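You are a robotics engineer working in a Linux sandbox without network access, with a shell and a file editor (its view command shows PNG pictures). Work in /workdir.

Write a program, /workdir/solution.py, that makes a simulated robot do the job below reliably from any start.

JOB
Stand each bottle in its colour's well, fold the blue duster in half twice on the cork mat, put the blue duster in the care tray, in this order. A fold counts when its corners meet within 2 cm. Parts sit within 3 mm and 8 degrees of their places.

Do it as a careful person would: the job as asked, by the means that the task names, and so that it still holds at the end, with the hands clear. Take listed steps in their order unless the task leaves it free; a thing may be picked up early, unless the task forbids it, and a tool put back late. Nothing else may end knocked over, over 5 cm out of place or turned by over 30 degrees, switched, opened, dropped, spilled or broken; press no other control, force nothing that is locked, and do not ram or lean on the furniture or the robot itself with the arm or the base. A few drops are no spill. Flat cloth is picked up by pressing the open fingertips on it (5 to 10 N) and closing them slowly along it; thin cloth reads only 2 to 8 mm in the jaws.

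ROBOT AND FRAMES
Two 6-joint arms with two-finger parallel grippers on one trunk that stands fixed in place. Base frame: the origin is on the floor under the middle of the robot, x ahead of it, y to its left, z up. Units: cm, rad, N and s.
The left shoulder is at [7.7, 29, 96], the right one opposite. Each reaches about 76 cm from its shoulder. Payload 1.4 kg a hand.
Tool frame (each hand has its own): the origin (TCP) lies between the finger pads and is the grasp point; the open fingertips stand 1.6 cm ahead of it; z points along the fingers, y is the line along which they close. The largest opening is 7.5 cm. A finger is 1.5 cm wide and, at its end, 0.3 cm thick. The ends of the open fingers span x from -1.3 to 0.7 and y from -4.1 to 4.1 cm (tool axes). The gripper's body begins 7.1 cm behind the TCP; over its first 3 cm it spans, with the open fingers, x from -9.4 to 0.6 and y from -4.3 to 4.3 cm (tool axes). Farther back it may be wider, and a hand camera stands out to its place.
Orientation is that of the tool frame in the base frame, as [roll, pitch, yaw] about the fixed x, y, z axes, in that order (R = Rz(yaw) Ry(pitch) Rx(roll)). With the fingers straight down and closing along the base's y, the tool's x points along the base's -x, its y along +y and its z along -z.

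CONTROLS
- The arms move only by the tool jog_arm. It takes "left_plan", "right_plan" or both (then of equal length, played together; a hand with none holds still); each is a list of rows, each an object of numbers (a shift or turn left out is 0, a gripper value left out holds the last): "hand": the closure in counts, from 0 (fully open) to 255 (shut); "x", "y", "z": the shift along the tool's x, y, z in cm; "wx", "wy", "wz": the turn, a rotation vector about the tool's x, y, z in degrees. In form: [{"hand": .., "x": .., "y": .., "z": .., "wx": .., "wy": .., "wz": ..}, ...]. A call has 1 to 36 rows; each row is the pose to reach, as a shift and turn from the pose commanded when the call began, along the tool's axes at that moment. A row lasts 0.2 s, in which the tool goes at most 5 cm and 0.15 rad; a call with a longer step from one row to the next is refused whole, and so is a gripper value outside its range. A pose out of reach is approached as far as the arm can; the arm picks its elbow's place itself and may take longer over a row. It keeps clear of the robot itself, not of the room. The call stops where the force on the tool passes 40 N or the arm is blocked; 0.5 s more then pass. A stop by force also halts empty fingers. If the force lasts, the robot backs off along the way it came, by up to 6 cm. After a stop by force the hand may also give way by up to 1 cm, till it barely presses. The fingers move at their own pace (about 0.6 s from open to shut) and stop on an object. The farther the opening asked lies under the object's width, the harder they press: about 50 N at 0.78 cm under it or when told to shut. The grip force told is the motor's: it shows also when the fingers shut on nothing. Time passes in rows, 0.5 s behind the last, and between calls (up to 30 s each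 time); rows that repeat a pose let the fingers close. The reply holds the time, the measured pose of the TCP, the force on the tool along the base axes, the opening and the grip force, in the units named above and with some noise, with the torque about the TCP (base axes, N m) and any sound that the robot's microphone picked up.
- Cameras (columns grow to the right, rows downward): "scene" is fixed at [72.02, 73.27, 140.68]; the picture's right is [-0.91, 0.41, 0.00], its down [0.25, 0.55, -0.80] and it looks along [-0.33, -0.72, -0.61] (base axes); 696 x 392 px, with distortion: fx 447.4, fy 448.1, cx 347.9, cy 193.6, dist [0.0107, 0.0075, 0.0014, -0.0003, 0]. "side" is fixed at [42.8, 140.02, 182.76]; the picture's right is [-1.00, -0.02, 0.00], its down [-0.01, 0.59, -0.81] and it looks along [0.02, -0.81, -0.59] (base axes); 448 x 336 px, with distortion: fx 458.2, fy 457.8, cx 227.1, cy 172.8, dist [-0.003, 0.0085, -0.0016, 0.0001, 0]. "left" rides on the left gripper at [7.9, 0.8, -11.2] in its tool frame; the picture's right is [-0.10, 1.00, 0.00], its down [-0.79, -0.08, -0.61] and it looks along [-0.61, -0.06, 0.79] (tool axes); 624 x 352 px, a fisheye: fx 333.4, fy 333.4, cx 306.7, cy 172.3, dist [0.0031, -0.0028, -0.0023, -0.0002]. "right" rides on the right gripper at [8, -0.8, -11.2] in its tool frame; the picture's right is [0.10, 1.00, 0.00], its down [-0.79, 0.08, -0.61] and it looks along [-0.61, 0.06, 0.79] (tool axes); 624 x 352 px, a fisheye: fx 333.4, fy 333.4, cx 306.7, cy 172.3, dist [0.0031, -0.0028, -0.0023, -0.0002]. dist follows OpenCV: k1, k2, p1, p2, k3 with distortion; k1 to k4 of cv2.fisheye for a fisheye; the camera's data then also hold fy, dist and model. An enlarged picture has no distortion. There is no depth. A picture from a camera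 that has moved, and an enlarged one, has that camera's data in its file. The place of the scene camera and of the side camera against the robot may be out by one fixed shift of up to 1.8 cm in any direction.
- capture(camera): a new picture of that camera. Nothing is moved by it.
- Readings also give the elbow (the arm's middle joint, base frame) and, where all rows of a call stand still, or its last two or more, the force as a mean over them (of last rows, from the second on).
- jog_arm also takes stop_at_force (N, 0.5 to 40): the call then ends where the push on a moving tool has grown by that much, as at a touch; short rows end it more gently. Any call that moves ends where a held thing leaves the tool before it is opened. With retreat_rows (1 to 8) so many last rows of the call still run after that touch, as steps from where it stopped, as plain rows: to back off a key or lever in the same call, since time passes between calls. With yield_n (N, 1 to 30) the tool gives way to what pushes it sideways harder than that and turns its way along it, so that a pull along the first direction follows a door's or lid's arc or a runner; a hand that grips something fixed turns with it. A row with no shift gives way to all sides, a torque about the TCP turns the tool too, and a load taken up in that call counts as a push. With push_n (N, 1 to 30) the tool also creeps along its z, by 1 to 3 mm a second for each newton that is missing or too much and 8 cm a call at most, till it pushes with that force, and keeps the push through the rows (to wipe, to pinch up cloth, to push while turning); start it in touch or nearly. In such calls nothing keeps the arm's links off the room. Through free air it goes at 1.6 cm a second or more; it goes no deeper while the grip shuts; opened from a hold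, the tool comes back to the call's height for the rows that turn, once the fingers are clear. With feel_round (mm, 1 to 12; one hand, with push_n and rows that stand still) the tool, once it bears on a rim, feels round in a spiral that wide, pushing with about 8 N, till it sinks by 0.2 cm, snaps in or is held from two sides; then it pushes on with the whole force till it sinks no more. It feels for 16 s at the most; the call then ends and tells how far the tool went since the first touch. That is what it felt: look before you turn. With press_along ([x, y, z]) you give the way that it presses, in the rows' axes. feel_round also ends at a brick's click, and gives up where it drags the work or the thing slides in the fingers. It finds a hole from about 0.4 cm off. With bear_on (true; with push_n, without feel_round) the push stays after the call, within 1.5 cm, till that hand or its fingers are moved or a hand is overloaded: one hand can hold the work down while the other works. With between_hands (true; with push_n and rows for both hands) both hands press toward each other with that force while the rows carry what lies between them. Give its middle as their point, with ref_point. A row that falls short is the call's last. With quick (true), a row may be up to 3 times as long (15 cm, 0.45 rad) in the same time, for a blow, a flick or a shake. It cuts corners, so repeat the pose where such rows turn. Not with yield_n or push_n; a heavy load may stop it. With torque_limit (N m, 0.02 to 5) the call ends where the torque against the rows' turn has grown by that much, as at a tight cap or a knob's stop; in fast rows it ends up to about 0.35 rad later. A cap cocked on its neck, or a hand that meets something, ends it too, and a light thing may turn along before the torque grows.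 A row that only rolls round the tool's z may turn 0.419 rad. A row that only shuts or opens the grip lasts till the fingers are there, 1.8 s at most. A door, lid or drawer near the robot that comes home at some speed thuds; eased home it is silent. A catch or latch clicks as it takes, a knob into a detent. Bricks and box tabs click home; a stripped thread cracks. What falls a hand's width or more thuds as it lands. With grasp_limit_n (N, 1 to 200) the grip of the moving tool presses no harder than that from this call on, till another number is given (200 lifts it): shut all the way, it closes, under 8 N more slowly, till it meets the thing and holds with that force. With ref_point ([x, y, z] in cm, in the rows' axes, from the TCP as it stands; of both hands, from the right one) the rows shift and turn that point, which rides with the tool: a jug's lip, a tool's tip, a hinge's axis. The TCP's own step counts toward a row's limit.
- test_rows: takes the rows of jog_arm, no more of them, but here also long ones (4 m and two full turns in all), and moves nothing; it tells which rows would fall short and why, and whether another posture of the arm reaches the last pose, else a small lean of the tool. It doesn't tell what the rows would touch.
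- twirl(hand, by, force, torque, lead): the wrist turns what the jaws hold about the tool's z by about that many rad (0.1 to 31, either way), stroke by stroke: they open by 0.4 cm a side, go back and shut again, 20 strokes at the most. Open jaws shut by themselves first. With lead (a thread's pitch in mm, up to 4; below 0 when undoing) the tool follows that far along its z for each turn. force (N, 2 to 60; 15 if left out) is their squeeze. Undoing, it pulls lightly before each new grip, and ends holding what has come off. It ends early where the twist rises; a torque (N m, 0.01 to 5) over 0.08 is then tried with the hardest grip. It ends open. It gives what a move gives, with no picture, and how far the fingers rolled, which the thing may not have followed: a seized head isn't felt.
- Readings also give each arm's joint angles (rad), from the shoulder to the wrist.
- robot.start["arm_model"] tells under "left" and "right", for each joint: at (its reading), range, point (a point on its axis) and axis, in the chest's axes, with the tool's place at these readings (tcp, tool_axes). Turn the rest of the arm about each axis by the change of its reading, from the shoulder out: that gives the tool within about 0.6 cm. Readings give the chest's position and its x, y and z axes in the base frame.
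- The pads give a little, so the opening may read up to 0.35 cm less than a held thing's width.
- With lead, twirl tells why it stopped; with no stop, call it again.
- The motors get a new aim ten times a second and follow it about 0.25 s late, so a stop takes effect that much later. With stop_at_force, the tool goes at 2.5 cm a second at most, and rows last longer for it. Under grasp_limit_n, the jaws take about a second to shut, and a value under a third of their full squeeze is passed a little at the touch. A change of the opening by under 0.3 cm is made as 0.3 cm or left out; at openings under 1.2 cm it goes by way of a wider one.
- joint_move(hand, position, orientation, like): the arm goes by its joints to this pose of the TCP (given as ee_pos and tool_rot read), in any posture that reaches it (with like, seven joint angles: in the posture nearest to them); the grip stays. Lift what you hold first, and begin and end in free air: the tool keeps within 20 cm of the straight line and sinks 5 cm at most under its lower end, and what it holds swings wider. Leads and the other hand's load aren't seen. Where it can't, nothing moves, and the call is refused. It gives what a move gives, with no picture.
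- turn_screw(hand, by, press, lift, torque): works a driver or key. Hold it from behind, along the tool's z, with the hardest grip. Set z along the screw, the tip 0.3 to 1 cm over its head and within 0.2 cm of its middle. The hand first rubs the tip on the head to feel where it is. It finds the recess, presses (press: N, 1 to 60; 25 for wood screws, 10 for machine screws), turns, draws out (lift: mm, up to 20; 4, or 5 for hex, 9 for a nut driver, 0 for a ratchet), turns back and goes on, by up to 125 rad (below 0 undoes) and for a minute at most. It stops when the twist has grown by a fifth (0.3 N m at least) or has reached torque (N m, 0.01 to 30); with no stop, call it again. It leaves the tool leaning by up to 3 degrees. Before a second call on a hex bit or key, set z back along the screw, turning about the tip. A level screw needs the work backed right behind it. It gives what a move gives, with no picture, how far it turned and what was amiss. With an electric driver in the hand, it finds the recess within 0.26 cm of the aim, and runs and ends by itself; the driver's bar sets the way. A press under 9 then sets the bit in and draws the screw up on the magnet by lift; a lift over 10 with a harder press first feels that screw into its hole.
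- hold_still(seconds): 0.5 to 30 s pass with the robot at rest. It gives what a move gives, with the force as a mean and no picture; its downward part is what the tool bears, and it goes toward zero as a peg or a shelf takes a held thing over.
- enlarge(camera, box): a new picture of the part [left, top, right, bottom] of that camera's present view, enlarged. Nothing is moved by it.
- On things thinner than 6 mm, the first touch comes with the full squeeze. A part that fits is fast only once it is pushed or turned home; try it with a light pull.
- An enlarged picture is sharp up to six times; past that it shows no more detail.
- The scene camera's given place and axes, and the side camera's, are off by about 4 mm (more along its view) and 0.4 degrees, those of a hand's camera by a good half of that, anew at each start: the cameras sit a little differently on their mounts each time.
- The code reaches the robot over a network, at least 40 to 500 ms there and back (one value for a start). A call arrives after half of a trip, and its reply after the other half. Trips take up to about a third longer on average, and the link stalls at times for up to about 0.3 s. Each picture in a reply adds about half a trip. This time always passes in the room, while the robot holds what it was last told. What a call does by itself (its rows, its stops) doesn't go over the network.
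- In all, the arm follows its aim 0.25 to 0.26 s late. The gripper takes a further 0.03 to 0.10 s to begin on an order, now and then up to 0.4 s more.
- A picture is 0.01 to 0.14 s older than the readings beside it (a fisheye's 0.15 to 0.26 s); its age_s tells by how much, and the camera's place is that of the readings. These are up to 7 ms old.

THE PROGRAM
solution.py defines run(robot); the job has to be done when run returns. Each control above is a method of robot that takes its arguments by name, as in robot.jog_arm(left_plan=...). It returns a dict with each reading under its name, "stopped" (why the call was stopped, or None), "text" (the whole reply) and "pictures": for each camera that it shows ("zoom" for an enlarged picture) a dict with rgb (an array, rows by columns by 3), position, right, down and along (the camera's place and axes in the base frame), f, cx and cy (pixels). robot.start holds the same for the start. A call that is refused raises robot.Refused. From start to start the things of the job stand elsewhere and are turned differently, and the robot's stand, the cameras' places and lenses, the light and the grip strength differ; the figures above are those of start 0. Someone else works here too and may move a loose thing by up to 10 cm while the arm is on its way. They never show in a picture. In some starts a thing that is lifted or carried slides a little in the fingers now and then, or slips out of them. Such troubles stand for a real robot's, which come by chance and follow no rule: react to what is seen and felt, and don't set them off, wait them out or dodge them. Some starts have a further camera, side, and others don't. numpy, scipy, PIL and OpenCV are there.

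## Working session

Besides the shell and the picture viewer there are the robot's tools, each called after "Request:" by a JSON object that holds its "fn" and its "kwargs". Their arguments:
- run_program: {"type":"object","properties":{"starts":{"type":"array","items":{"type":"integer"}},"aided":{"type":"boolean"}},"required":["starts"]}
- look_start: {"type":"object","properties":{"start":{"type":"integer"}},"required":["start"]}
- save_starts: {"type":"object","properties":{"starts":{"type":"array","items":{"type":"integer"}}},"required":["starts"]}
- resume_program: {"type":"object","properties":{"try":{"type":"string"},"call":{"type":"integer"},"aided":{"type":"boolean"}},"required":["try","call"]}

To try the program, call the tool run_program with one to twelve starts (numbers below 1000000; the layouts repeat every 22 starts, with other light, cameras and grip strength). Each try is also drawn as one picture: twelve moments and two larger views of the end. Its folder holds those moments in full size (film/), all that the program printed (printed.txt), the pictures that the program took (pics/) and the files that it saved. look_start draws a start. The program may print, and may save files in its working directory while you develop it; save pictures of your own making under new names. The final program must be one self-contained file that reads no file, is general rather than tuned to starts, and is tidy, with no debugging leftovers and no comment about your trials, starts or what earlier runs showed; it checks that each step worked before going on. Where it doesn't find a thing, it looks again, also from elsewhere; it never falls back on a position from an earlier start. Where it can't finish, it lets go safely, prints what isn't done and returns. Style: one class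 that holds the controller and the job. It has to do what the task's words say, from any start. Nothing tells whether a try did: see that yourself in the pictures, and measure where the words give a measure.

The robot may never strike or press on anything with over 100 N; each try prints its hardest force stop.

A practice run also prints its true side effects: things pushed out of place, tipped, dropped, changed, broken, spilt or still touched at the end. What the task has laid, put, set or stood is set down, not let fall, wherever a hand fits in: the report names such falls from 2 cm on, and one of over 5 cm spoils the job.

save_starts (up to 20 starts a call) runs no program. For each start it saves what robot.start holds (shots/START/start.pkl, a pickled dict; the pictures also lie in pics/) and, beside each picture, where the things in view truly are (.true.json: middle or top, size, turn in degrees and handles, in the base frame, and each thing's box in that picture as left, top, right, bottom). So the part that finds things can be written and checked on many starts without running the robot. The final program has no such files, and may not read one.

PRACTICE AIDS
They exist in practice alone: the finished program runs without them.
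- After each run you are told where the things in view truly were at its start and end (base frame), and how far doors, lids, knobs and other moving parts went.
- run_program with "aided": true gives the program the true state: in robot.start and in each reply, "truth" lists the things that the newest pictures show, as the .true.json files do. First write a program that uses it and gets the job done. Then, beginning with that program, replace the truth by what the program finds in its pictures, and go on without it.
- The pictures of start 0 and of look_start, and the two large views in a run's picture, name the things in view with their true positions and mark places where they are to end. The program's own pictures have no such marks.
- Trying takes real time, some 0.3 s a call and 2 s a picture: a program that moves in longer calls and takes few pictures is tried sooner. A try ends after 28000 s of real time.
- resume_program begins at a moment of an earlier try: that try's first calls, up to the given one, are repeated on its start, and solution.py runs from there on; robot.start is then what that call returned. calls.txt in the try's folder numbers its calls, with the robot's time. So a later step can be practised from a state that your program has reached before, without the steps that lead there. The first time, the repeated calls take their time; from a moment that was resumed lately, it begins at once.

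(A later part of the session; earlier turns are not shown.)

View /workdir/runs/095_start233/film.png

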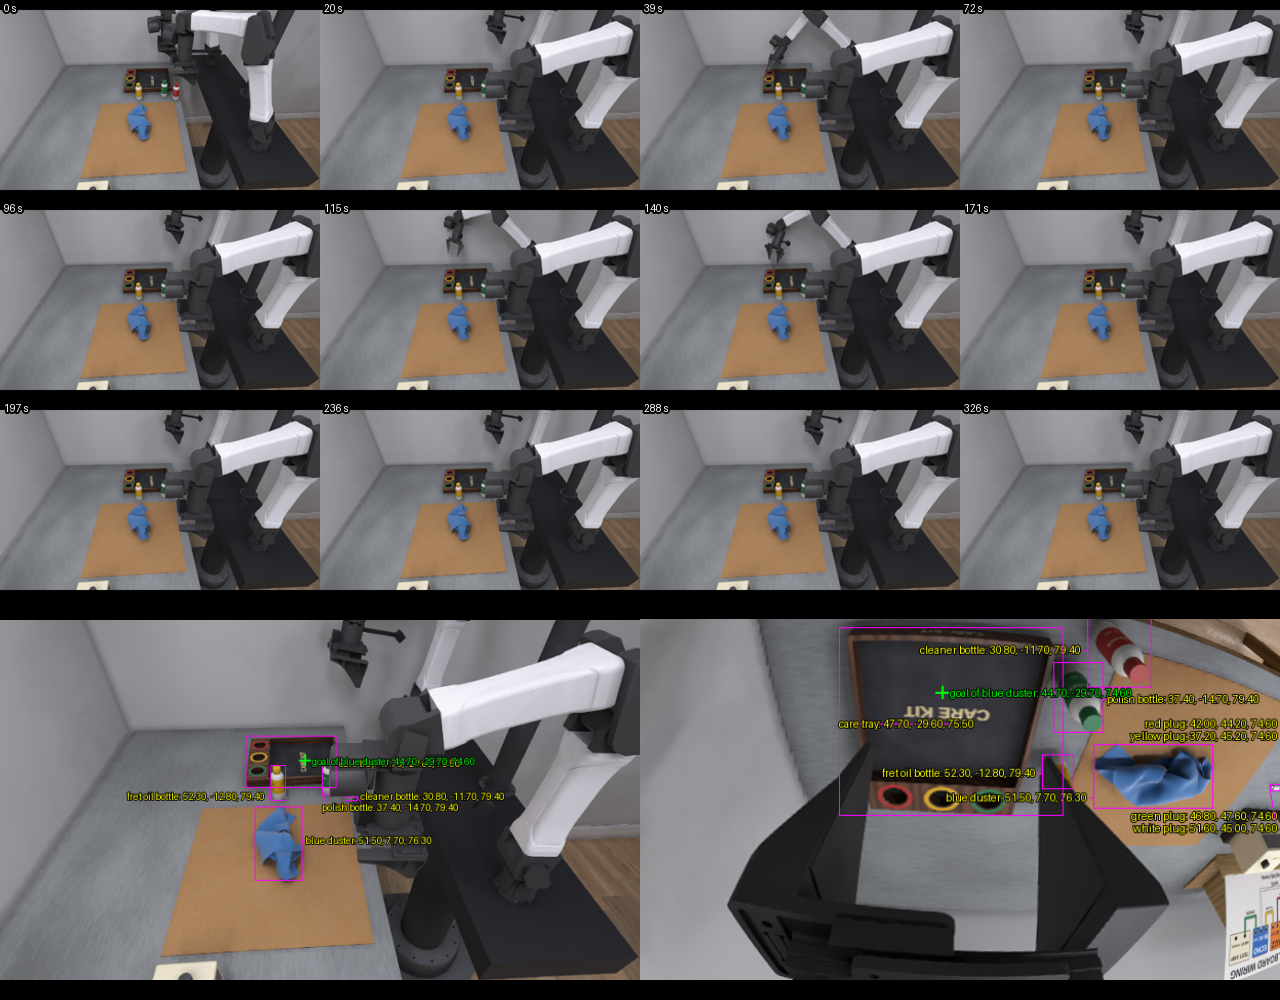

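```bash
cd /workdir; cat src/40_bottles.py
```

```text
    # ------------------------------------------------------------ bottles and wells

    def search_well(self, colour, views, centre, half, step):
        """The best match of a coloured ring at the tray's height, and how much of it shows."""
        grid = at_height(plane_grid(centre, half + 4, step), self.bench + TRAY_HEIGHT)
        radius = norm(plane_grid(np.zeros(2), 4, step))
        ring = (radius > RING_RADII[0]) & (radius < RING_RADII[1])
        around = ~ring & (radius > 1.2) & (radius < 3.6)
        template = (ring / ring.sum() - around / around.sum()).astype(np.float32)
        scores = [cv2.filter2D(shows_colour(sample(view.rgb, project(view, grid)), colour)
                               .astype(np.float32), -1, template) for view in views]
        best = np.argmax(sum(np.maximum(score, 0) for score in scores))
        return grid.reshape(-1, 3)[best], max(score.flat[best] for score in scores)

    def find_well(self, colour, views):
        """Look for a well's ring and note its place. Tells whether it was seen."""
        place, score = self.search_well(colour, views, self.mat - [0, 20, 0], 45, 0.25)
        if score > 0.25:
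            self.wells[colour] = self.search_well(colour, views, place, 0.5, 0.05)[0]
        return score > 0.25

    def search_fallen(self, colour, views, expected=None):
        """The foot and the axis of the best match of a lying bottle, and its scores. With an
        `expected` axis, only those near to it are tried."""
        grid = at_height(plane_grid(self.mat - [0, 20, 0], 45, 0.3), self.bench + 3)
        shares = sum(shows_colour(sample(view.rgb, project(view, grid)), colour) * 1.0 for view in views)
        label = self.ground(grid.reshape(-1, 3)[ndimage.uniform_filter(shares, 11).argmax()])
        matches = []
        angles = np.arange(0, 2 * np.pi, 0.15) if expected is None else bearing(expected) + np.linspace(-0.6, 0.6, 13)
        for axis in at_height(direction(angles).T, 0):
            feet = at_height(plane_grid(label - np.mean(LABEL_SPAN) * axis, 3, 0.3), label[2] + BOTTLE_RADIUS)
            matches.append((*match_bottle(colour, views, feet, axis), axis))
        return max(matches, key=lambda match: match[1].sum())

    def find_bottle(self, colour, views, expected=None):
        """Look for a bottle and note where it stands or lies. Tells whether it was seen."""
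        feet = at_height(plane_grid(self.mat - [0, 20, 0], 42, 0.3), self.bench + TRAY_FLOOR / 2)
        foot, scores = match_bottle(colour, views, feet, UP)
        self.lying.pop(colour, None)
        if colour in self.dropped:
            end, lying_scores, axis = self.search_fallen(colour, views, expected)
            self.note("fallen?", scores, lying_scores, foot, end, axis)
            if lying_scores.sum() > scores.sum() and lying_scores.max() > 0.45:
                end, axis, _ = fit_rims(colour, views, bottle_rim, end, axis, [0.6, 0.6, 0.2, 0.08])
                self.lying[colour] = end, unit(axis * [1, 1, 0])
                self.bottles.pop(colour, None)
                return True
        if scores.max() > 0.45:
            foot = at_height(foot, self.bench + TRAY_FLOOR) if colour in self.seated else self.ground(foot)
            self.bottles[colour] = fit_rims(colour, views, bottle_rim, foot, UP, [0.6, 0.6, 0.2, 1e-3])[0]
        return scores.max() > 0.45

    def find_tray(self, views):
        """Find the wells, by their rings or the bottles in them, and from these the tray.

        Tells whether all were seen."""
        for colour in COLOURS:
            if not (self.find_bottle if colour in self.seated else self.find_well)(colour, views):
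                return False
            if colour in self.seated:
                self.wells[colour] = at_height(self.bottles[colour], self.bench + TRAY_HEIGHT)
        rings = np.array(list(self.wells.values()))[:, :2]
        middle = rings.mean(0)
        if norm(rings - middle).max() > 9:
            return False
        away = across(np.linalg.svd(rings - middle)[2][0])
        away *= np.sign(away @ middle)
        self.tray = SimpleNamespace(middle=middle - WELLS_FROM_TRAY_MIDDLE * away,
                                    bed=middle - WELLS_FROM_TRAY_BED * away, yaw=bearing(away))
        return True

    def find_kit(self, views, held=None):
        """Find the tray and the bottles. Tells whether all were seen."""
        loose = [colour for colour in COLOURS if colour not in self.seated and colour != held]
        return self.find_tray(views) and all(self.find_bottle(colour, views) for colour in loose)

    def seek_kit(self):
        """Look for bottles and tray, from more and more places till all are found."""
        for heading in (None, 0.3, -0.1, 0.7):
            if heading is not None:
                self.travel({"right": self.lookout("right", heading)}, FULL_OPENING)
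            if norm(self.views["right"].tool[0] - self.reading("right")[0]) > 0.5:
                self.look("right")
            if self.find_kit([*map(self.look, self.fixed), self.views["right"]]):
                return
        raise Unfinished("a bottle or its well was not found")

    def room(self, pose, opening, colour):
        """Least gap between the right hand and all but one bottle, less for want of reach."""
        gap = self.clearance(*self.body("right", pose, opening), ignore=colour)
        return min(gap, 1.5) + 20 * min(self.margin("right", pose) - 0.12, 0)

    def best_hold(self, colour, foot, tilt):
        """The roomiest pose of this lean round a bottle standing at `foot`, and its merit."""
        point, options = foot + BOTTLE_GRASP_HEIGHT * UP, []
        for aside in (0, 0.2, -0.2, 0.4, -0.4, 0.65, -0.65, 1.0, -1.0):
            axes = tool_axes(self.outward("right", point) + aside, tilt)
            places = point, point + CARRY_HEIGHT * UP, point - STAND_OFF * axes[:, 2]
            room = min(self.room((place, axes), BOTTLE_OPENING, colour) for place in places)
            options.append((room - 0.5 * abs(aside), (point, axes)))
        return max(options, key=lambda option: option[0])

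    def plan_bottle(self, colour):
        """The best lean to take a bottle and to stand it in its well, and its merit."""
        feet = self.bottles[colour], at_height(self.wells[colour], self.bench + TRAY_FLOOR)
        steepest = FLATTEST_HOLD if self.past_rim(feet[0]) > 0 else 1.1
        return max((min(self.best_hold(colour, foot, tilt)[0] for foot in feet) - 0.4 * abs(tilt - 0.45)
                    - 0.5 * (tilt > FLATTEST_HOLD), tilt) for tilt in np.arange(0.05, steepest, 0.1))

    def take_bottle(self, colour, tilt):
        """Come up to a bottle, look again, and grip it. Tells whether it is held."""
        point, axes = self.best_hold(colour, self.bottles[colour], tilt)[1]
        self.travel({"right": (point - STAND_OFF * axes[:, 2], axes)}, BOTTLE_OPENING)
        expected, view = self.bottles[colour], self.look("right")
        self.find_bottle(colour, [view])
        found = self.bottles.get(colour, expected)
        if found is expected or norm(found - expected) > 1.5:
            self.stand_back(colour)
            return False
        point = self.ground(found) + BOTTLE_GRASP_HEIGHT * UP
        if self.move({"right": [(point, axes)]}, speed=2.5) is None:
            self.settle({"right": (point, axes)}, 0.25)
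            self.set_fingers(["right"], 0, grasp_limit_n=BOTTLE_GRIP)
            if self.holds_bottle():
                del self.bottles[colour]
                up = self.pose("right")[1][2]
                self.grip = -BOTTLE_GRASP_HEIGHT * up, up
                return True
        self.let_go_of_bottle()
        self.stand_back(colour)
        return False

    def stand_back(self, colour):
        """After a mishap with a bottle, go where the hand's camera overlooks the tray."""
        self.dropped.add(colour)
        self.travel({"right": self.overlook("right", self.tray.middle)}, FULL_OPENING)

    def holds_bottle(self):
        return abs(self.opening("right") - 2 * BOTTLE_RADIUS) < 0.6

    def let_go_of_bottle(self, opening=BOTTLE_OPENING - 0.5):
        self.set_fingers(["right"], opening)
        self.shift("right", -STAND_OFF * self.pose("right")[1][:, 2])

    def watch_bottle(self, colour):
        """Note how the held bottle sits in the fingers, as its foot and its axis in tool axes."""
        view, (position, axes), fits = self.look("right"), self.pose("right"), []
        for slide in (0, 1.5, 3.0, 4.5):
            fits.append(fit_rims(colour, [view], bottle_rim,
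                                 position + axes @ (self.grip[0] - slide * self.grip[1]),
                                 axes @ self.grip[1], [0.5, 0.5, 0.7, 0.06]))
            if fits[-1][2] > 0.7:
                break
        foot, axis, share = max(fits, key=lambda fit: fit[2])
        if share > 0.55:
            self.grip = (foot - position) @ axes, axis @ axes
        self.note("held", self.grip[0], axis, [fit[2] for fit in fits], self.slide())

    def slide(self):
        """How far the held bottle has slid down in the fingers."""
        return -self.grip[0] @ self.grip[1] - BOTTLE_GRASP_HEIGHT

    def bottle_path(self, goal):
        """Poses that take the held bottle to this one, round what stands in the way."""
        position, axes = self.pose("right")
        start, spin = at_height(position, goal[0][2]), turn_vector(axes.T @ goal[1])
        vias = at_height(plane_grid((start + goal[0]) / 2, 12, 4), start[2]).reshape(-1, 3)
        ways = [[via] for via in sorted(vias, key=lambda p: norm(p - start) + norm(p - goal[0]))]
        for way in ways + [[place + BOTTLE_HEIGHT * UP for place in (start, goal[0])]]:
            places = np.array([start, *way, goal[0]])
            parts = np.r_[0, np.cumsum(norm(np.diff(places, axis=0)))] + 1e-6
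            path = [(np.array([np.interp(part, parts, values) for values in places.T]),
                     axes @ turn(spin * part / parts[-1]))
                    for part in np.linspace(0, parts[-1], int(parts[-1] / 2.1) + 2)]
            if all(self.clearance(pose[0][None] - 2 * UP, BOTTLE_RADIUS) > 1.2
                   and self.room(pose, 2 * BOTTLE_RADIUS, None) > 0.3 for pose in path[2:-1]):
                break
        return path

    def carry_bottle(self, colour, goal):
        """Take the held bottle to a pose, low over the bench. Wherever it could catch on the tray,
        go in short legs and look before each whether it has slid; if it has slid far, stop where
        it can be stood. Tells whether it got there."""
        path = self.bottle_path(goal)
        risky = [abs(self.past_rim(position)) < BOTTLE_RADIUS + 1 for position, _ in path]
        stops = [0]
        for k in range(1, len(path)):
            if risky[k] and (len(stops) == 1 or k - stops[-1] > 1):
                stops.append(k)
        for first, last in zip(stops, stops[1:] + [len(path)]):
            before = self.slide()
            if first:
                self.watch_bottle(colour)
                if self.slide() > LONGEST_SLIDE and not risky[first - 1]:
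                    return False
            leg = path[first - (first > 0 and self.slide() > before + 0.5):last]
            self.move({"right": [(position + self.slide() * UP, axes) for position, axes in leg]})
            if not self.holds_bottle():
                return False
        return True

    def sight_well(self, colour):
        """The middle of the well's ring in the last picture of the held bottle, or None."""
        view, (position, axes) = self.views["right"], self.pose("right")
        girth = at_height(direction(np.arange(0, 2 * np.pi, 0.4)).T, 0) * (BOTTLE_RADIUS + 0.12)
        blank_out(view, np.array([position + axes @ (self.grip[0] + z * self.grip[1]) + girth
                                  for z in (0, CAP_SPAN[0])]))
        ring = self.search_well(colour, [view], self.wells[colour], 2.0, 0.1)[0]
        ring, _, share = fit_rims(colour, [view], ring_rim, ring, UP, [0.6, 0.6, 0.4, 1e-3])
        self.note("ring", ring, ring - self.wells[colour], share)
        return ring if share > 0.15 else None

    def lower_bottle(self, ring):
        """Lower the held bottle into the ring, and up again if it meets the rim. Tells if it's in."""
        axes, grip = self.pose("right")[1], self.grip
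        lean = np.cross(axes @ grip[1], UP)
        axes = turn(unit(lean) * max(norm(lean) - 0.025, 0)) @ axes

        def step_to(height):
            self.move({"right": [(ring + height * UP - axes @ grip[0], axes)]}, speed=0.7)
            position, turned = self.pose("right")
            self.note("step", height, position + turned @ grip[0] - ring)
            return position + turned @ grip[0] - ring

        off = step_to(1.4)
        for _ in range(6):
            if norm(off[:2]) < 0.15 and off[2] < 0.8 or norm(off[:2]) > 1:
                break
            off = step_to(max(min(off[2] - 0.4, 0.7), min(off[2], 0.3)))
        depth = TRAY_HEIGHT - TRAY_FLOOR
        if norm(off[:2]) < 0.5 and any(step_to(-1.0)[2] < -0.55 for _ in range(2)):
            if any(step_to(-depth - 0.1)[2] < 0.6 - depth for _ in range(2)):
                return True
        self.shift("right", (1.8 - off[2] + depth) * UP)
        return False

    def bring_bottle(self, colour, tilt, short):
        """Carry the held bottle to a place this far short of its well, and look at it there.

        Tells whether it got there."""
        floor = at_height(self.wells[colour], self.bench + TRAY_FLOOR)
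        point, axes = self.best_hold(colour, floor, tilt)[1]
        point = point + at_height(-short * direction(self.tray.yaw), CARRY_HEIGHT)
        if not self.carry_bottle(colour, (point, axes)):
            return False
        self.watch_bottle(colour)
        return True

    def seat_bottle(self, colour, tilt):
        """Carry the held bottle over the tray's floor, look whether the tray is still there, put
        the bottle in its well and let go. Where that fails, the bottle has slid, or the hand lies
        too flat to see the well, stand it on the tray's floor to be taken anew."""
        for attempt in range(4):
            if (not self.bring_bottle(colour, tilt, 12) or tilt > FLATTEST_HOLD
                    or self.slide() > LONGEST_SLIDE or attempt == 3):
                break
            self.find_kit([self.look(name) for name in self.fixed], colour)
            if not self.bring_bottle(colour, tilt, 0):
                break
            ring = self.sight_well(colour)
            if self.slide() <= LONGEST_SLIDE and ring is not None and self.lower_bottle(ring):
                self.let_go_of_bottle()
                foot, axis, share = fit_rims(colour, [self.look("right")], bottle_rim,
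                                             self.ground(ring), UP, [0.5, 0.5, 0.7, 0.01])
                self.note("seated", foot - self.ground(ring), axis, share)
                if share > 0.3 and norm(foot - self.ground(ring)) < 1.2:
                    self.seated.add(colour)
                    self.dropped.discard(colour)
                return
            if not self.holds_bottle():
                break
        if self.holds_bottle():
            self.set_bottle_down()
        self.let_go_of_bottle()
        self.stand_back(colour)

    def set_bottle_down(self):
        (position, axes), (foot, axis) = self.pose("right"), self.grip
        floor = self.ground(position + axes @ foot)
        axes = turn(np.cross(axes @ axis, UP)) @ axes
        for height in (1.2, -0.2):
            self.move({"right": [(floor + height * UP - axes @ foot, axes)]}, speed=1.0)

    def holds_on_fallen(self, colour):
        """Ways to grip a lying bottle by its body or its cap: their merits, the poses, and the
        widths that the fingers meet."""
        foot, axis = self.lying[colour]
        side = np.cross(UP, axis)
        for (height, radius), along, aside, sense in itertools.product(
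                ((7.0, BOTTLE_RADIUS), (CAP_MIDDLE, CAP_RADIUS)), (0.7, 0.4, 0, -0.4, -0.8),
                (0, 0.3, -0.3, 0.6, -0.6), (1, -1)):
            axes = turn(axis * aside) @ turn(side * along) @ np.c_[-sense * axis, sense * side, -UP]
            point = foot + height * axis - 0.7 * axes[:, 2]
            if radius == BOTTLE_RADIUS or along < 0.5:
                room = min(self.room((point - back * axes[:, 2], axes), 2 * radius + 1, None)
                           for back in (0, STAND_OFF))
                yield min(room, 0.6) - 0.3 * abs(aside) + 0.2 * radius, (point, axes), 2 * radius

    def plan_raising(self, colour):
        """The best hold on a lying bottle, its width, and the pose that then stands it on the
        tray's floor. Where none does, that pose lays it across the floor for a better hold."""
        foot, axis = self.lying[colour]
        ahead, options = at_height(direction(self.tray.yaw), 0), []
        frame, left = np.c_[axis, np.cross(UP, axis), UP], np.cross(UP, ahead)
        floors = [self.ground(self.tray.bed) + x * ahead + y * left for x, y in ((0, 0), (-2, 6), (-2, -6))]
        ends = [(0, floor, turn(UP * spin) @ np.c_[UP, left, -ahead])
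                for floor in floors for spin in np.arange(0, 2 * np.pi, 0.35)]
        ends += [(-0.8, floor - 5.4 * way + BOTTLE_RADIUS * UP, np.c_[way, np.cross(UP, way), UP])
                 for floor in floors[:1] for way in (left, -left)]
        for merit, (point, axes), width in sorted(self.holds_on_fallen(colour), key=lambda hold: -hold[0]):
            for bonus, end, turned in ends:
                if options and merit + bonus <= max(option[0] for option in options):
                    continue
                goal = end + turned @ frame.T @ (point - foot), turned @ frame.T @ axes
                room = min(self.room((place, goal[1]), width + 1, None) for place in (
                    goal[0], goal[0] + SWING_HEIGHT * UP, goal[0] - STAND_OFF * goal[1][:, 2]))
                options.append((merit + bonus + min(room - 0.4, 0), (point, axes), width, goal))
        return max(options, key=lambda option: option[0])

    def raise_bottle(self, colour):
        """Take a fallen bottle, turn it in the air and set it down in the tray."""
        merit, (point, axes), width, goal = self.plan_raising(colour)
        self.note("raising", merit, point, stance_of(axes), width, goal[0], stance_of(goal[1]))
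        self.travel({"right": (point - STAND_OFF * axes[:, 2], axes)}, BOTTLE_OPENING)
        foot, axis = self.lying[colour]
        if self.find_bottle(colour, [self.look("right")], axis) and colour in self.lying:
            (seen_foot, seen_axis), height = self.lying[colour], (point - foot) @ axis
            shift = seen_foot - foot + height * (seen_axis - axis)
            if norm(shift) < 2 and seen_axis @ axis > 0.95:
                point, axes = point + shift * [1, 1, 0], turn(np.cross(axis, seen_axis)) @ axes
                for back in (3.0, 0.0):
                    self.move({"right": [(point - back * axes[:, 2], axes)]}, 2.0, width + 1)
                    self.settle({"right": (point - back * axes[:, 2], axes)}, 0.25)
                self.set_fingers(["right"], 0, grasp_limit_n=BOTTLE_GRIP)
                if abs(self.opening("right") - width) < 0.6 and not self.shift("right", SWING_HEIGHT * UP):
                    if not self.travel({"right": (goal[0] + SWING_HEIGHT * UP, goal[1])}):
                        for height, speed in ((1.5, 3.0), (-0.2, 0.8)):
                            self.move({"right": [(goal[0] + height * UP, goal[1])]}, speed)
                self.let_go_of_bottle(width + 1.5)
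        self.stand_back(colour)

    def stand_bottles(self):
        for _ in range(24):
            self.seek_kit()
            self.seated |= {colour for colour, foot in self.bottles.items()
                            if norm(foot[:2] - self.wells[colour][:2]) < 1.2}
            if len(self.seated) == len(COLOURS):
                return
            if self.lying:
                self.raise_bottle(next(iter(self.lying)))
                continue
            plans = {colour: self.plan_bottle(colour) for colour in COLOURS if colour not in self.seated}
            colour = max(plans, key=lambda c: plans[c][0] - 0.02 * self.bottles[c][0])
            self.note("plans", plans)
            if self.take_bottle(colour, plans[colour][1]):
                self.seat_bottle(colour, plans[colour][1])
        raise Unfinished("a bottle could not be stood in its well")
```

```bash
cd /workdir; cat src/00_head.py src/30_ctl.py
```

```text
"""Stand three bottles in their wells, fold the duster twice on the cork mat, put it in the tray.

Lengths are in cm and angles in rad unless a name says otherwise. All places are in a world
frame that is tied to the cork mat: its edges locate the fixed cameras and calibrate both arms.
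"""
import itertools
import time
from types import SimpleNamespace

import cv2
import numpy as np
from scipy import ndimage
from scipy.optimize import least_squares
from scipy.spatial.transform import Rotation

HANDS = ("left", "right")
SIDES = {"left": 1, "right": -1}
UP = np.array([0.0, 0.0, 1.0])
AHEAD = np.array([1.0, 0.0])
DOWN = np.diag([-1.0, 1.0, -1.0])
SQUARE = np.array([[-0.5, -0.5], [0.5, -0.5], [0.5, 0.5], [-0.5, 0.5]])

# The gripper.
FULL_OPENING = 7.5
FINGERTIP = np.array([0.2, 0.0, 1.6])
STEADYING_TIME = 0.35  # s: a hand camera's picture is older than the readings
# Balls (x, y, z, radius in tool axes) that hold the hand behind its fingers, camera included.
HAND_BALLS = np.array([
    [-2, -2.2, -8.6, 2.7], [-2, 2.2, -8.6, 2.7], [-7, -2.2, -8.6, 2.7], [-7, 2.2, -8.6, 2.7],
    [-4.4, 0, -12.5, 3.8], [-4.4, 0, -17, 4.2], [-9, 0, -17, 3.8],
    [1.5, 0, -12, 1.1], [3.5, 0, -12, 1.1], [5.5, 0, -12, 1.1], [8.2, 0, -11.7, 2.0]])
# The same for one finger, with y counted from its pad.
FINGER_BALLS = np.array([[0, 0.2, 0.9, 0.7], [-0.8, 0.4, -1, 1.1], [-1.8, 0.7, -3.2, 1.6],
                         [-2.5, 1.0, -5.6, 2.1], [-6, 1.0, -5.8, 2.0]])

# Balls at the corners by which the arms meet each other: in the axes of the tool, of the wrist's
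# last and first link, and of the forearm.
TOOL_CORNERS = np.array([[-0.8, 3.6, 0.5, 0.5], [0, 5.3, -2.5, 0.5], [-1.4, 6.4, -8.8, 0.1],
                         [-5.1, 7.0, -6.2, 0.4], [-9.6, 5.8, -6.3, 0.5], [-9.2, 1.9, -9.9, 0.3],
                         [0, 1.4, -9.4, 0.4]])
ARM_CORNERS = (
    np.r_[TOOL_CORNERS, TOOL_CORNERS * [1, -1, 1, 1],
          [[-4.4, 0, -11.4, 1.7], [-4.7, 0, -15.9, 3], [1.4, 0, -12.3, 0.6], [5, 0, -12.8, 0.4],
           [9, 0, -12.2, 0.9]]],
    np.array([[-1.2, 0, -1.4, 2.9]]),
    np.array([[-7.1, 0, 0.5, 3.1], [-6.8, 0, -2.3, 3], [1.2, 0, -1.4, 2.5]]),
    np.array([[0.2, 0, 0.6, 4.8], [-0.4, 0, -3.5, 3.8], [-0.4, 0, -8.7, 2.5], [-0.9, 0, -13.8, 2.7],
              [0, 0, -19.7, 4], [0, 2.2, -24, 5], [0, -2.2, -24, 5]]))

# How far out from a shoulder and how far up a hand camera meets the shelf and the arm's column.
SHELF_CORNER, COLUMN_CORNER = (12.0, -7.0), (8.0, 9.0)

HANDS_APART = 2.5
SPARE_MARGINS = np.array([0.1] * 6 + [0.15, 0.2, 0.2])
WRIST_GIVE = 0.001  # rad for each N cm on the wrist's pitch joint

# Sizes of the things of the job.
MAT_SIDE, MAT_THICKNESS = 42.0, 0.3
COLOURS = ("red", "yellow", "green")
BOTTLE_RADIUS, BOTTLE_HEIGHT, LABEL_SPAN = 1.78, 10.8, (2.5, 7.5)
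CAP_RADIUS, CAP_SPAN, CAP_MIDDLE = 1.04, (8.95, 10.75), 9.85
RING_RADII = 2.07, 2.8
TRAY_SIZE, TRAY_HEIGHT, TRAY_FLOOR = np.array([29.6, 23.6]), 3.0, 0.6
BED_SIDE, WELLS_FROM_TRAY_MIDDLE, WELLS_FROM_TRAY_BED = 22.0, 11.6, 14.6

# How a bottle is handled: height of the grip on it, opening of the fingers, their force in N,
# the hand's distance for a last look, and the lift that clears the tray's rim.
BOTTLE_GRASP_HEIGHT, BOTTLE_OPENING, BOTTLE_GRIP, STAND_OFF, CARRY_HEIGHT = 5.8, 6.0, 40, 8.5, 4.0
FLATTEST_HOLD, LONGEST_SLIDE, SWING_HEIGHT = 0.8, 1.5, 13.0

# The duster's side, the cells of its map, and the push in N for a pinch.
DUSTER_SIDE, HALF_SIDE, SIZE_TOLERANCE, MAP_STEP = 29.7, 14.7, 1.2, 0.2
PINCH_FORCE = 7
TWO_LAYERS = 0.27

# Ways of the fingertips that draw the hanging duster out: distances ahead and heights.
DRAW_BY_EDGE = (-6, 27), (2, 21.5), (14, 10), (21, 4.5), (25, 3)
DRAW_BY_DIAGONAL = (-5, 21), (3, 16), (12, 7), (18, 3)
DRAW_BACK = (31.5, 33), (31.5, 28.5), (24.5, 21.5), (13.5, 10.5), (6, 4.5), (1.5, 2.6)
DRAW_BY_CORNER = (-3, 35), (6, 30), (18, 19), (25, 10)

# Spread of an arm's errors: joint offsets, sag of three joints, base shift, base turn,
# shift and turn of the hand camera on its mount.
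ARM_SPREAD = np.r_[[0.035] * 6, [0.01] * 3, [2.0] * 3, [0.015] * 3, [0.2] * 3, [0.005] * 3]
CAMERA_SPREAD = np.r_[[1.0] * 3, [0.007] * 3]


class Unfinished(Exception):
    """A step of the job could not be done."""


class CareKitJob:
    """The controller of both arms and the job that they do."""

    def __init__(self, robot):
        self.robot = robot
        self.state = robot.start
        chest = np.array(self.state["chest position"])
        self.arms = {h: arm_geometry(self.state["arm_model"][h], chest) for h in HANDS}
        self.errors = {h: np.zeros(len(ARM_SPREAD)) for h in HANDS}
        self.edges_seen = {h: [] for h in HANDS}
        self.fixed = [name for name in robot.start["pictures"] if name not in HANDS]
        self.errors.update({name: np.zeros(6) for name in self.fixed})
        self.gains = {name: np.ones(3, np.float32) for name in self.errors}
        self.views = {name: self.make_view(name, picture)
                      for name, picture in robot.start["pictures"].items()}
        self.mounts = {h: (self.views[h].given[0] - self.reading(h)[0]) @ self.reading(h)[1] for h in HANDS}
        self.mat = self.mat_yaw = self.bench = self.duster_place = None
        self.bottles, self.wells, self.seated, self.tray = {}, {}, set(), None
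        self.dropped, self.lying, self.grip, self.holds_corner = set(), {}, None, False
        self.nudges, self.strip_nudge = dict.fromkeys(HANDS, 0.0), 0.0

    # ------------------------------------------------------------ cameras and calibration

    def make_view(self, name, picture):
        axes = np.array([picture[key] for key in ("right", "down", "along")], float).T
        view = SimpleNamespace(
            name=name, rgb=picture["rgb"] * self.gains[name],
            given=(np.array(picture["position"], float), Rotation.from_matrix(axes).as_matrix()),
            focal=np.array([picture["f"], picture.get("fy", picture["f"])]),
            centre=np.array([picture["cx"], picture["cy"]]),
            dist=np.array(picture.get("dist", np.zeros(5)), float),
            fisheye=picture.get("model") == "fisheye",
            tool=self.reading(name) if name in HANDS else None)
        return self.locate(view)

    def camera_pose(self, view, error):
        position, axes = view.given
        if view.tool is None:
            return position + error[:3], turn(error[3:]) @ axes
        real = true_pose(self.arms[view.name], error, *view.tool)
        mount = view.tool[1].T
        return (real[0] + real[1] @ (mount @ (position - view.tool[0]) + error[15:18]),
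                real[1] @ turn(error[18:]) @ mount @ axes)

    def locate(self, view):
        view.position, view.axes = self.camera_pose(view, self.errors[view.name])
        return view

    def mat_corners(self):
        return at_height(rectangle(self.mat, self.mat_yaw, MAT_SIDE), self.mat[2])

    def find_mat(self):
        """Search the fixed cameras' pictures for a cork square, then fit it and them exactly."""
        step, chest = 0.6, np.array(self.state["chest position"])
        grid = plane_grid(chest + [50, 0, 0], 66, step)
        cells = plane_grid(np.zeros(2), 0.62 * MAT_SIDE, step)
        best = -np.inf
        for z in chest[2] - np.arange(10, 36, 1.5):
            warm = sum(np.nan_to_num(np.clip(sample(
                warmth(self.views[name].rgb), project(self.views[name], at_height(grid, z))),
                0.02, 0.2) - 0.11) for name in self.fixed).astype(np.float32)
            for yaw in np.radians(np.arange(-12, 13, 3)):
                depth = MAT_SIDE / 2 - abs(cells @ turn(UP * yaw)[:2, :2]).max(-1)
                template = np.sign(depth) * (abs(depth) < 2.5)
                score = cv2.filter2D(warm, -1, template.astype(np.float32))
                if score.max() > best:
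                    best = score.max()
                    self.mat = at_height(grid.reshape(-1, 2)[score.argmax()], z)
                    self.mat_yaw = yaw
        for reach in (14, 6, 3):
            self.fit_mat(reach)
        self.bench, self.duster_place = self.mat[2] - MAT_THICKNESS, self.mat[:2]

    def balance(self, view):
        """Set a camera's colour gains so that the bench round the mat comes out mid grey."""
        corners = rectangle(self.mat, self.mat_yaw, MAT_SIDE + 4)
        band = np.linspace(corners, np.roll(corners, 1, 0), 40)
        values = np.nan_to_num(sample(view.rgb, project(view, at_height(band, self.bench))))
        values = values[(abs(warmth(values)) < 0.13) & (values.sum(-1) > 150)]
        if len(values) > 10:
            gain = (125 / np.median(values, 0)).astype(np.float32)
            self.gains[view.name] *= gain
            view.rgb *= gain

    def look(self, name):
        """A new picture. One from a hand is taken once the arm has stopped swinging, and also
        refines that arm's calibration."""
        for _ in range(5):
            time.sleep(STEADYING_TIME * (name in HANDS))
            view = self.make_view(name, self.robot.capture(camera=name)["pictures"][name])
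            if name not in HANDS:
                break
            if norm(view.tool[0] + view.tool[1] @ self.mounts[name] - view.given[0]) < 0.15:
                self.calibrate(view)
                break
            self.state = self.robot.hold_still(seconds=0.7)
        self.views[name] = view
        return view

    def look_closer(self, name, points):
        """An enlarged picture that holds these points, as far as the camera sees them."""
        size = self.views[name].rgb.shape[1::-1]
        pixels = project(self.views[name], points).reshape(-1, 2)
        low, high = np.clip([pixels.min(0), pixels.max(0)], 0, size)
        if (high - low).min() < 12:
            return self.look(name)
        reply = self.robot.enlarge(camera=name, box=[int(edge) for edge in (*low, *high)])
        return self.make_view(name, reply["pictures"]["zoom"])

    def fit_mat(self, reach):
        middle, yaw = self.mat, self.mat_yaw
        seen = {name: mat_edge_rays(self.views[name], self.mat_corners(), reach)
                for name in self.fixed}
        seen = {name: edges for name, edges in seen.items() if edges}
        if not seen:
            raise Unfinished("the cork mat was not found")

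        def misfit(x):
            parts = [x[4:] / np.tile(CAMERA_SPREAD, len(seen))]
            for error, (name, (rays, ends)) in zip(x[4:].reshape(-1, 6), seen.items()):
                moved = (ends - middle) @ turn(UP * x[3]).T + middle + x[:3]
                miss = edge_misfit(*self.camera_pose(self.views[name], error), rays, moved)
                parts.append(np.arcsinh(miss / 0.5))
            return np.concatenate(parts)

        start = np.concatenate([np.zeros(4)] + [self.errors[name] for name in seen])
        x = least_squares(misfit, start, x_scale="jac").x
        self.mat, self.mat_yaw = middle + x[:3], yaw + x[3]
        for error, name in zip(x[4:].reshape(-1, 6), seen):
            self.errors[name] = error
            self.locate(self.views[name])

    def calibrate(self, view):
        """Refine an arm's errors by the mat's edges in one more picture of its camera."""
        hand, seen = view.name, self.edges_seen[view.name]

        def misfit(x, pictures):
            error = x * ARM_SPREAD
            return np.concatenate([x] + [
                np.arcsinh(edge_misfit(*self.camera_pose(v, error), *edges)) * 3 / len(edges[0]) ** 0.5
                for v, edges in pictures])

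        seen[:] = seen[:4] + seen[4:][-6:]
        for reach in (36, 12, 4) if not seen else (16, 5) if len(seen) < 4 else (6,):
            edges = mat_edge_rays(view, self.mat_corners(), reach)
            if edges is None:
                return
            fit = least_squares(misfit, self.errors[hand] / ARM_SPREAD,
                                args=(seen + [(view, edges)],), max_nfev=12)
            self.errors[hand] = fit.x * ARM_SPREAD
            self.locate(view)
        seen.append((view, edges))

    # ------------------------------------------------------------ moving

    def reading(self, hand):
        return (np.array(self.state[hand + "_ee_pos"], float),
                Rotation.from_euler("xyz", self.state[hand + "_tool_rot"]).as_matrix())

    def pose(self, hand):
        return true_pose(self.arms[hand], self.errors[hand], *self.reading(hand))

    def opening(self, hand):
        return self.state[hand + "_gripper_width"]

    def jog(self, plans, **options):
        self.state = self.robot.jog_arm(**{h + "_plan": rows for h, rows in plans.items()}, **options)
        return self.state["stopped"] or ("out of reach" if "out of reach" in self.state["text"] else None)

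    def move(self, paths, speed=4.0, opening=None, **options):
        """Lead hands in step along straight lines through world poses, `speed` cm a row; they
        start and stop at half of that, to swing less.

        Returns why the robot stopped early, or None."""
        begin = {hand: self.reading(hand) for hand in paths}
        track = {hand: [begin[hand]] for hand in paths}
        stops = list(zip(*paths.values()))
        for goals in stops:
            legs = {}
            for hand, goal in zip(paths, goals):
                position, axes = read_pose(self.arms[hand], self.errors[hand], *goal)
                start = track[hand][-1]
                legs[hand] = start, position - start[0], turn_vector(start[1].T @ axes)
            count = int(max(max(norm(shift) / speed, norm(spin) / 0.14)
                            for _, shift, spin in legs.values())) + 1
            parts = np.unique([*range(1, count + 1), *[0.5] * (goals is stops[0]),
                               *[count - 0.5] * (goals is stops[-1])]) / count
            for hand, (start, shift, spin) in legs.items():
                track[hand] += [(start[0] + shift * part, start[1] @ turn(spin * part)) for part in parts]
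        for first in range(0, len(track[hand]) - 1, 36):
            plans = {}
            for hand, poses in track.items():
                origin, axes = poses[first]
                plans[hand] = [make_row(axes.T @ (p - origin), turn_vector(axes.T @ r), opening)
                               for p, r in poses[first + 1:first + 37]]
            if stopped := self.jog(plans, **options):
                return stopped
        return None

    def shift(self, hand, by, **options):
        position, axes = self.pose(hand)
        return self.move({hand: [(position + by, axes)]}, **options)

    def settle(self, goals, within=0.12):
        """Work off what the soft joints leave of the way to these poses."""
        for _ in range(4):
            off = {hand: [goal] for hand, goal in goals.items()
                   if norm(self.pose(hand)[0] - goal[0]) > within}
            if not off or self.move(off):
                return

    def set_fingers(self, hands, opening, **options):
        return self.jog({hand: [make_row(opening=opening)] for hand in hands}, **options)

    def margins(self, hand, pose):
        """How far a world pose stays from the arm's limits and its camera from the robot's body."""
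        arm, error = self.arms[hand], self.errors[hand]
        real = true_pose(arm, error, *pose)
        position, axes = 2 * pose[0] - real[0], pose[1] @ real[1].T @ pose[1]
        camera = position + axes @ HAND_BALLS[-1, :3] - arm.base
        shelf = max(camera[0] - SHELF_CORNER[0], camera[2] - SHELF_CORNER[1])
        column = max(norm(camera[:2]) - COLUMN_CORNER[0], camera[2] - COLUMN_CORNER[1])
        return np.append(inverse(arm, position, axes)[1], [shelf / 8, column / 8])

    def margin(self, hand, pose):
        return self.margins(hand, pose).min()

    def outward(self, hand, point):
        return bearing(point[:2] - self.arms[hand].base[:2])

    def reachable(self, hand, position, tilt=0.3, roll=0.0, heading=None):
        """The pose at this place whose lean is nearest to `tilt` and well within reach."""
        heading = self.outward(hand, position) if heading is None else heading
        poses = [(np.asarray(position, float), tool_axes(heading, lean, roll))
                 for lean in sorted(np.arange(0, 1.7, 0.06), key=lambda lean: abs(lean - tilt))]
        return max(poses, key=lambda pose: min(self.margin(hand, pose), 0.14))

    def body(self, hand, pose, opening):
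        """Centres and radii of balls that hold the fingers, the hand and the forearm."""
        finger = FINGER_BALLS + [0, opening / 2, 0, 0]
        balls = np.r_[finger, finger * [1, -1, 1, 1], HAND_BALLS]
        arm = self.arms[hand]
        points = forward(arm, inverse(arm, *pose)[0])[2]
        return (np.r_[pose[0] + balls[:, :3] @ pose[1].T, np.linspace(points[3], points[2], 5)],
                np.r_[balls[:, 3], [4.5] * 5])

    def ground(self, place):
        """The point under a place on the tray's floor, the mat or the bench."""
        if abs((place[:2] - self.mat[:2]) @ turn(UP * self.mat_yaw)[:2, :2]).max() < MAT_SIDE / 2:
            return at_height(place, self.mat[2])
        local = abs((place[:2] - self.tray.middle) @ turn(UP * self.tray.yaw)[:2, :2])
        return at_height(place, self.bench + TRAY_FLOOR * (local < TRAY_SIZE / 2).all())

    def past_rim(self, places):
        """How far places are inside the tray's bed (above 0) or outside the tray (below 0)."""
        axes = turn(UP * self.tray.yaw)[:2, :2]
        inside = BED_SIDE / 2 - abs((places[..., :2] - self.tray.bed) @ axes).max(-1)
        outside = abs((places[..., :2] - self.tray.middle) @ axes) - TRAY_SIZE / 2
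        return np.maximum(inside, 0) - norm(np.maximum(outside, 0))

    def clearance(self, centres, radii, ignore=None):
        """Least gap between balls and the bench, the tray and the bottles."""
        gaps = [centres[:, 2] - self.bench]
        if self.tray is not None:
            past = self.past_rim(centres)
            gaps += [np.hypot(past, np.maximum(gaps[0] - TRAY_HEIGHT, 0)), gaps[0] - TRAY_FLOOR * (past > 0)]
        for colour, foot in self.bottles.items():
            if colour != ignore:
                aside, above = norm(centres[:, :2] - foot[:2]), centres[:, 2] - foot[2]
                for radius, top in ((BOTTLE_RADIUS, CAP_SPAN[0]), (CAP_RADIUS, CAP_SPAN[1])):
                    gaps.append(norm(np.maximum(np.c_[aside - radius, above - top], 0)))
        return (np.min(gaps, 0) - radii).min()

    def gaps(self, poses):
        """Gaps between the arms at these poses; a hand without one stays where it is."""
        return gaps_between(*(arm_corners(self.arms[hand], *(poses.get(hand) or self.pose(hand)))
                              for hand in HANDS))

    def stances_for(self, places, wishes, start=None, level=()):
        """Stances near to those wished that put hands' fingertips at each of these sets of points,
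        within reach and clear of each other and the room, and what they lack of that.

        A hand without a point stays where it is. A `level` one has both fingertips equally high."""
        hands = list(places[0])
        still = {hand: self.pose(hand) for hand in HANDS if hand not in hands}

        def misfit(x):
            stances, soft, hard = dict(zip(hands, x.reshape(-1, 3))), [], []
            for hand, stance in stances.items():
                soft += [*(stance - wishes[hand]) * [1, 1, 1 + (hand in level)],
                         20 * (hand in level) * stance_axes(stance)[2, 1]]
            for tips in places:
                poses = {hand: self.tip_pose(tips[hand], stances[hand]) for hand in hands}
                for hand, (position, axes) in poses.items():
                    hard += [*(25 * (SPARE_MARGINS - self.margins(hand, (position, axes)))),
                             1.2 - self.clearance(position + HAND_BALLS[:, :3] @ axes.T, HAND_BALLS[:, 3])]
                hard += list(HANDS_APART - self.gaps(poses | still))
            return np.r_[soft, np.maximum(hard, 0)]

        def descend(x):
            fit = least_squares(lambda change: misfit(x + change), 0 * x, x_scale=0.3, ftol=1e-3, max_nfev=30)
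            return fit.cost, x + fit.x, fit.fun

        guesses = [[start[hand]] if start else
                   [wishes[hand] + np.r_[lean * direction(self.outward(hand, tip)), 0] for lean in (0, 0.7)]
                   for hand, tip in places[0].items()]
        _, best, misfits = min((descend(np.concatenate(guess)) for guess in itertools.product(*guesses)),
                               key=lambda fit: fit[0])
        return dict(zip(hands, best.reshape(-1, 3))), misfits[4 * len(hands):].max()

    @staticmethod
    def tip_pose(tip, stance):
        axes = stance_axes(stance)
        return tip - axes @ FINGERTIP, axes

    def tip(self, hand):
        position, axes = self.pose(hand)
        return position + axes @ FINGERTIP

    def stance(self, hand):
        position, axes = self.pose(hand)
        stance, outward = stance_of(axes), self.outward(hand, position)
        return np.r_[stance[:2], outward + wrap(stance[2] - outward)]

    def lead(self, ways, wishes=None, speed=3.5, **options):
        """Lead fingertips in step along straight lines through points, while the hands turn
        evenly into the stances wished."""
        if not ways:
            return None
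        first = {hand: self.stance(hand) for hand in ways}
        wishes = wishes or {hand: upright(stance[2]) for hand, stance in first.items()}
        points = np.array([[self.tip(hand), *way] for hand, way in ways.items()])
        turns = max(norm(wishes[hand] - first[hand]) for hand in ways)
        lengths = norm(np.diff(points, axis=1)).max(0) + 0.01
        counts = (lengths * max(1 / 7, turns / lengths.sum() / 0.5)).astype(int) + 1
        steps = np.concatenate([np.linspace(points[:, k], points[:, k + 1], count + 1)[1:]
                                for k, count in enumerate(counts)])
        stances, paths = first, {hand: [] for hand in ways}
        changes = {hand: (wishes[hand] - first[hand]) / len(steps) for hand in ways}
        for k, step in enumerate(steps, 1):
            tips = dict(zip(ways, step))
            stances = self.stances_for([tips], {hand: first[hand] + k * changes[hand] for hand in ways},
                                       {hand: stances[hand] + changes[hand] * UP for hand in ways})[0]
            for hand in ways:
                paths[hand].append(self.tip_pose(tips[hand], stances[hand]))
        return self.move(paths, speed=speed, **options)

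    def joint_path(self, hand, goal, paces):
        """Poses along a turn of all joints, arched upward as far as the way needs. With `paces`
        under 1 the arm swings and the wrist rolls early, over 1 late."""
        def room(pose):
            return min(self.clearance(*self.body(hand, pose, 5)), 3 + 8 * self.margins(hand, pose)[-2:].min())

        arm, start = self.arms[hand], self.pose(hand)
        first, last = inverse(arm, *start)[0], inverse(arm, *goal)[0]
        parts = np.linspace(0, 1, 13)[1:-1]
        enough, paths = min(3.0, room(start), room(goal)) - 0.3, []
        for lift in (0, 0.12, 0.25, 0.4, 0.55):
            joints = first + parts[:, None] ** np.r_[paces[0], [1] * 4, paces[1]] * (last - first)
            joints[:, 1] -= lift * np.sin(np.pi * parts) ** 0.5
            path = [forward(arm, angles)[:2] for angles in joints]
            paths.append((min(map(room, path)), path))
            if paths[-1][0] > enough:
                break
        return max(paths, key=lambda option: option[0])[1] + [goal]

    def travel(self, goals, opening=None):
        """Move hands through free air to these poses, past each other."""
        options = []
        for paces in itertools.product((1, 3, 0.4), (1, 0.3, 3)):
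            paths = {hand: self.joint_path(hand, goal, paces) for hand, goal in goals.items()}
            gaps = [self.gaps(dict(zip(paths, poses))).min() for poses in zip(*paths.values())]
            options.append((min(gaps), paces, paths))
            if min(gaps) > min(HANDS_APART, gaps[0], gaps[-1]) - 0.3:
                break
        _, paces, paths = max(options, key=lambda option: option[0])
        length = max(norm(self.pose(h)[0] - goal[0]) + 30 * norm(turn_vector(self.pose(h)[1].T @ goal[1]))
                     for h, goal in goals.items())
        every = 2 if length > 60 or paces != (1, 1) else 3 if length > 20 else 6
        return self.move({hand: path[every - 1::every] for hand, path in paths.items()},
                         speed=4.8, opening=opening)

    def lookout(self, hand, heading, out=22.0, height=23.0):
        """A pose near the shoulder from which the hand's camera overlooks the bench."""
        place = self.arms[hand].base[:2] + out * direction(heading)
        return self.reachable(hand, at_height(place, self.bench + height), 0.0)

    def get_bearings(self):
        """Find the mat and calibrate the cameras and the arms by it."""
        self.find_mat()
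        for hand in HANDS:
            self.calibrate(self.views[hand])
        for view in self.views.values():
            self.balance(view)
        toward = {hand: self.outward(hand, self.mat) for hand in HANDS}
        for left, right in (((toward["left"] - 0.2, 33, 17), (toward["right"] - 0.25, 36, 21)),
                            ((toward["left"] + 0.3, 22, 23), (toward["right"] - 0.5, 22, 23))):
            self.travel({"left": self.lookout("left", *left), "right": self.lookout("right", *right)})
            for hand in HANDS:
                self.look(hand)

    def note(self, *values):
        pass
```

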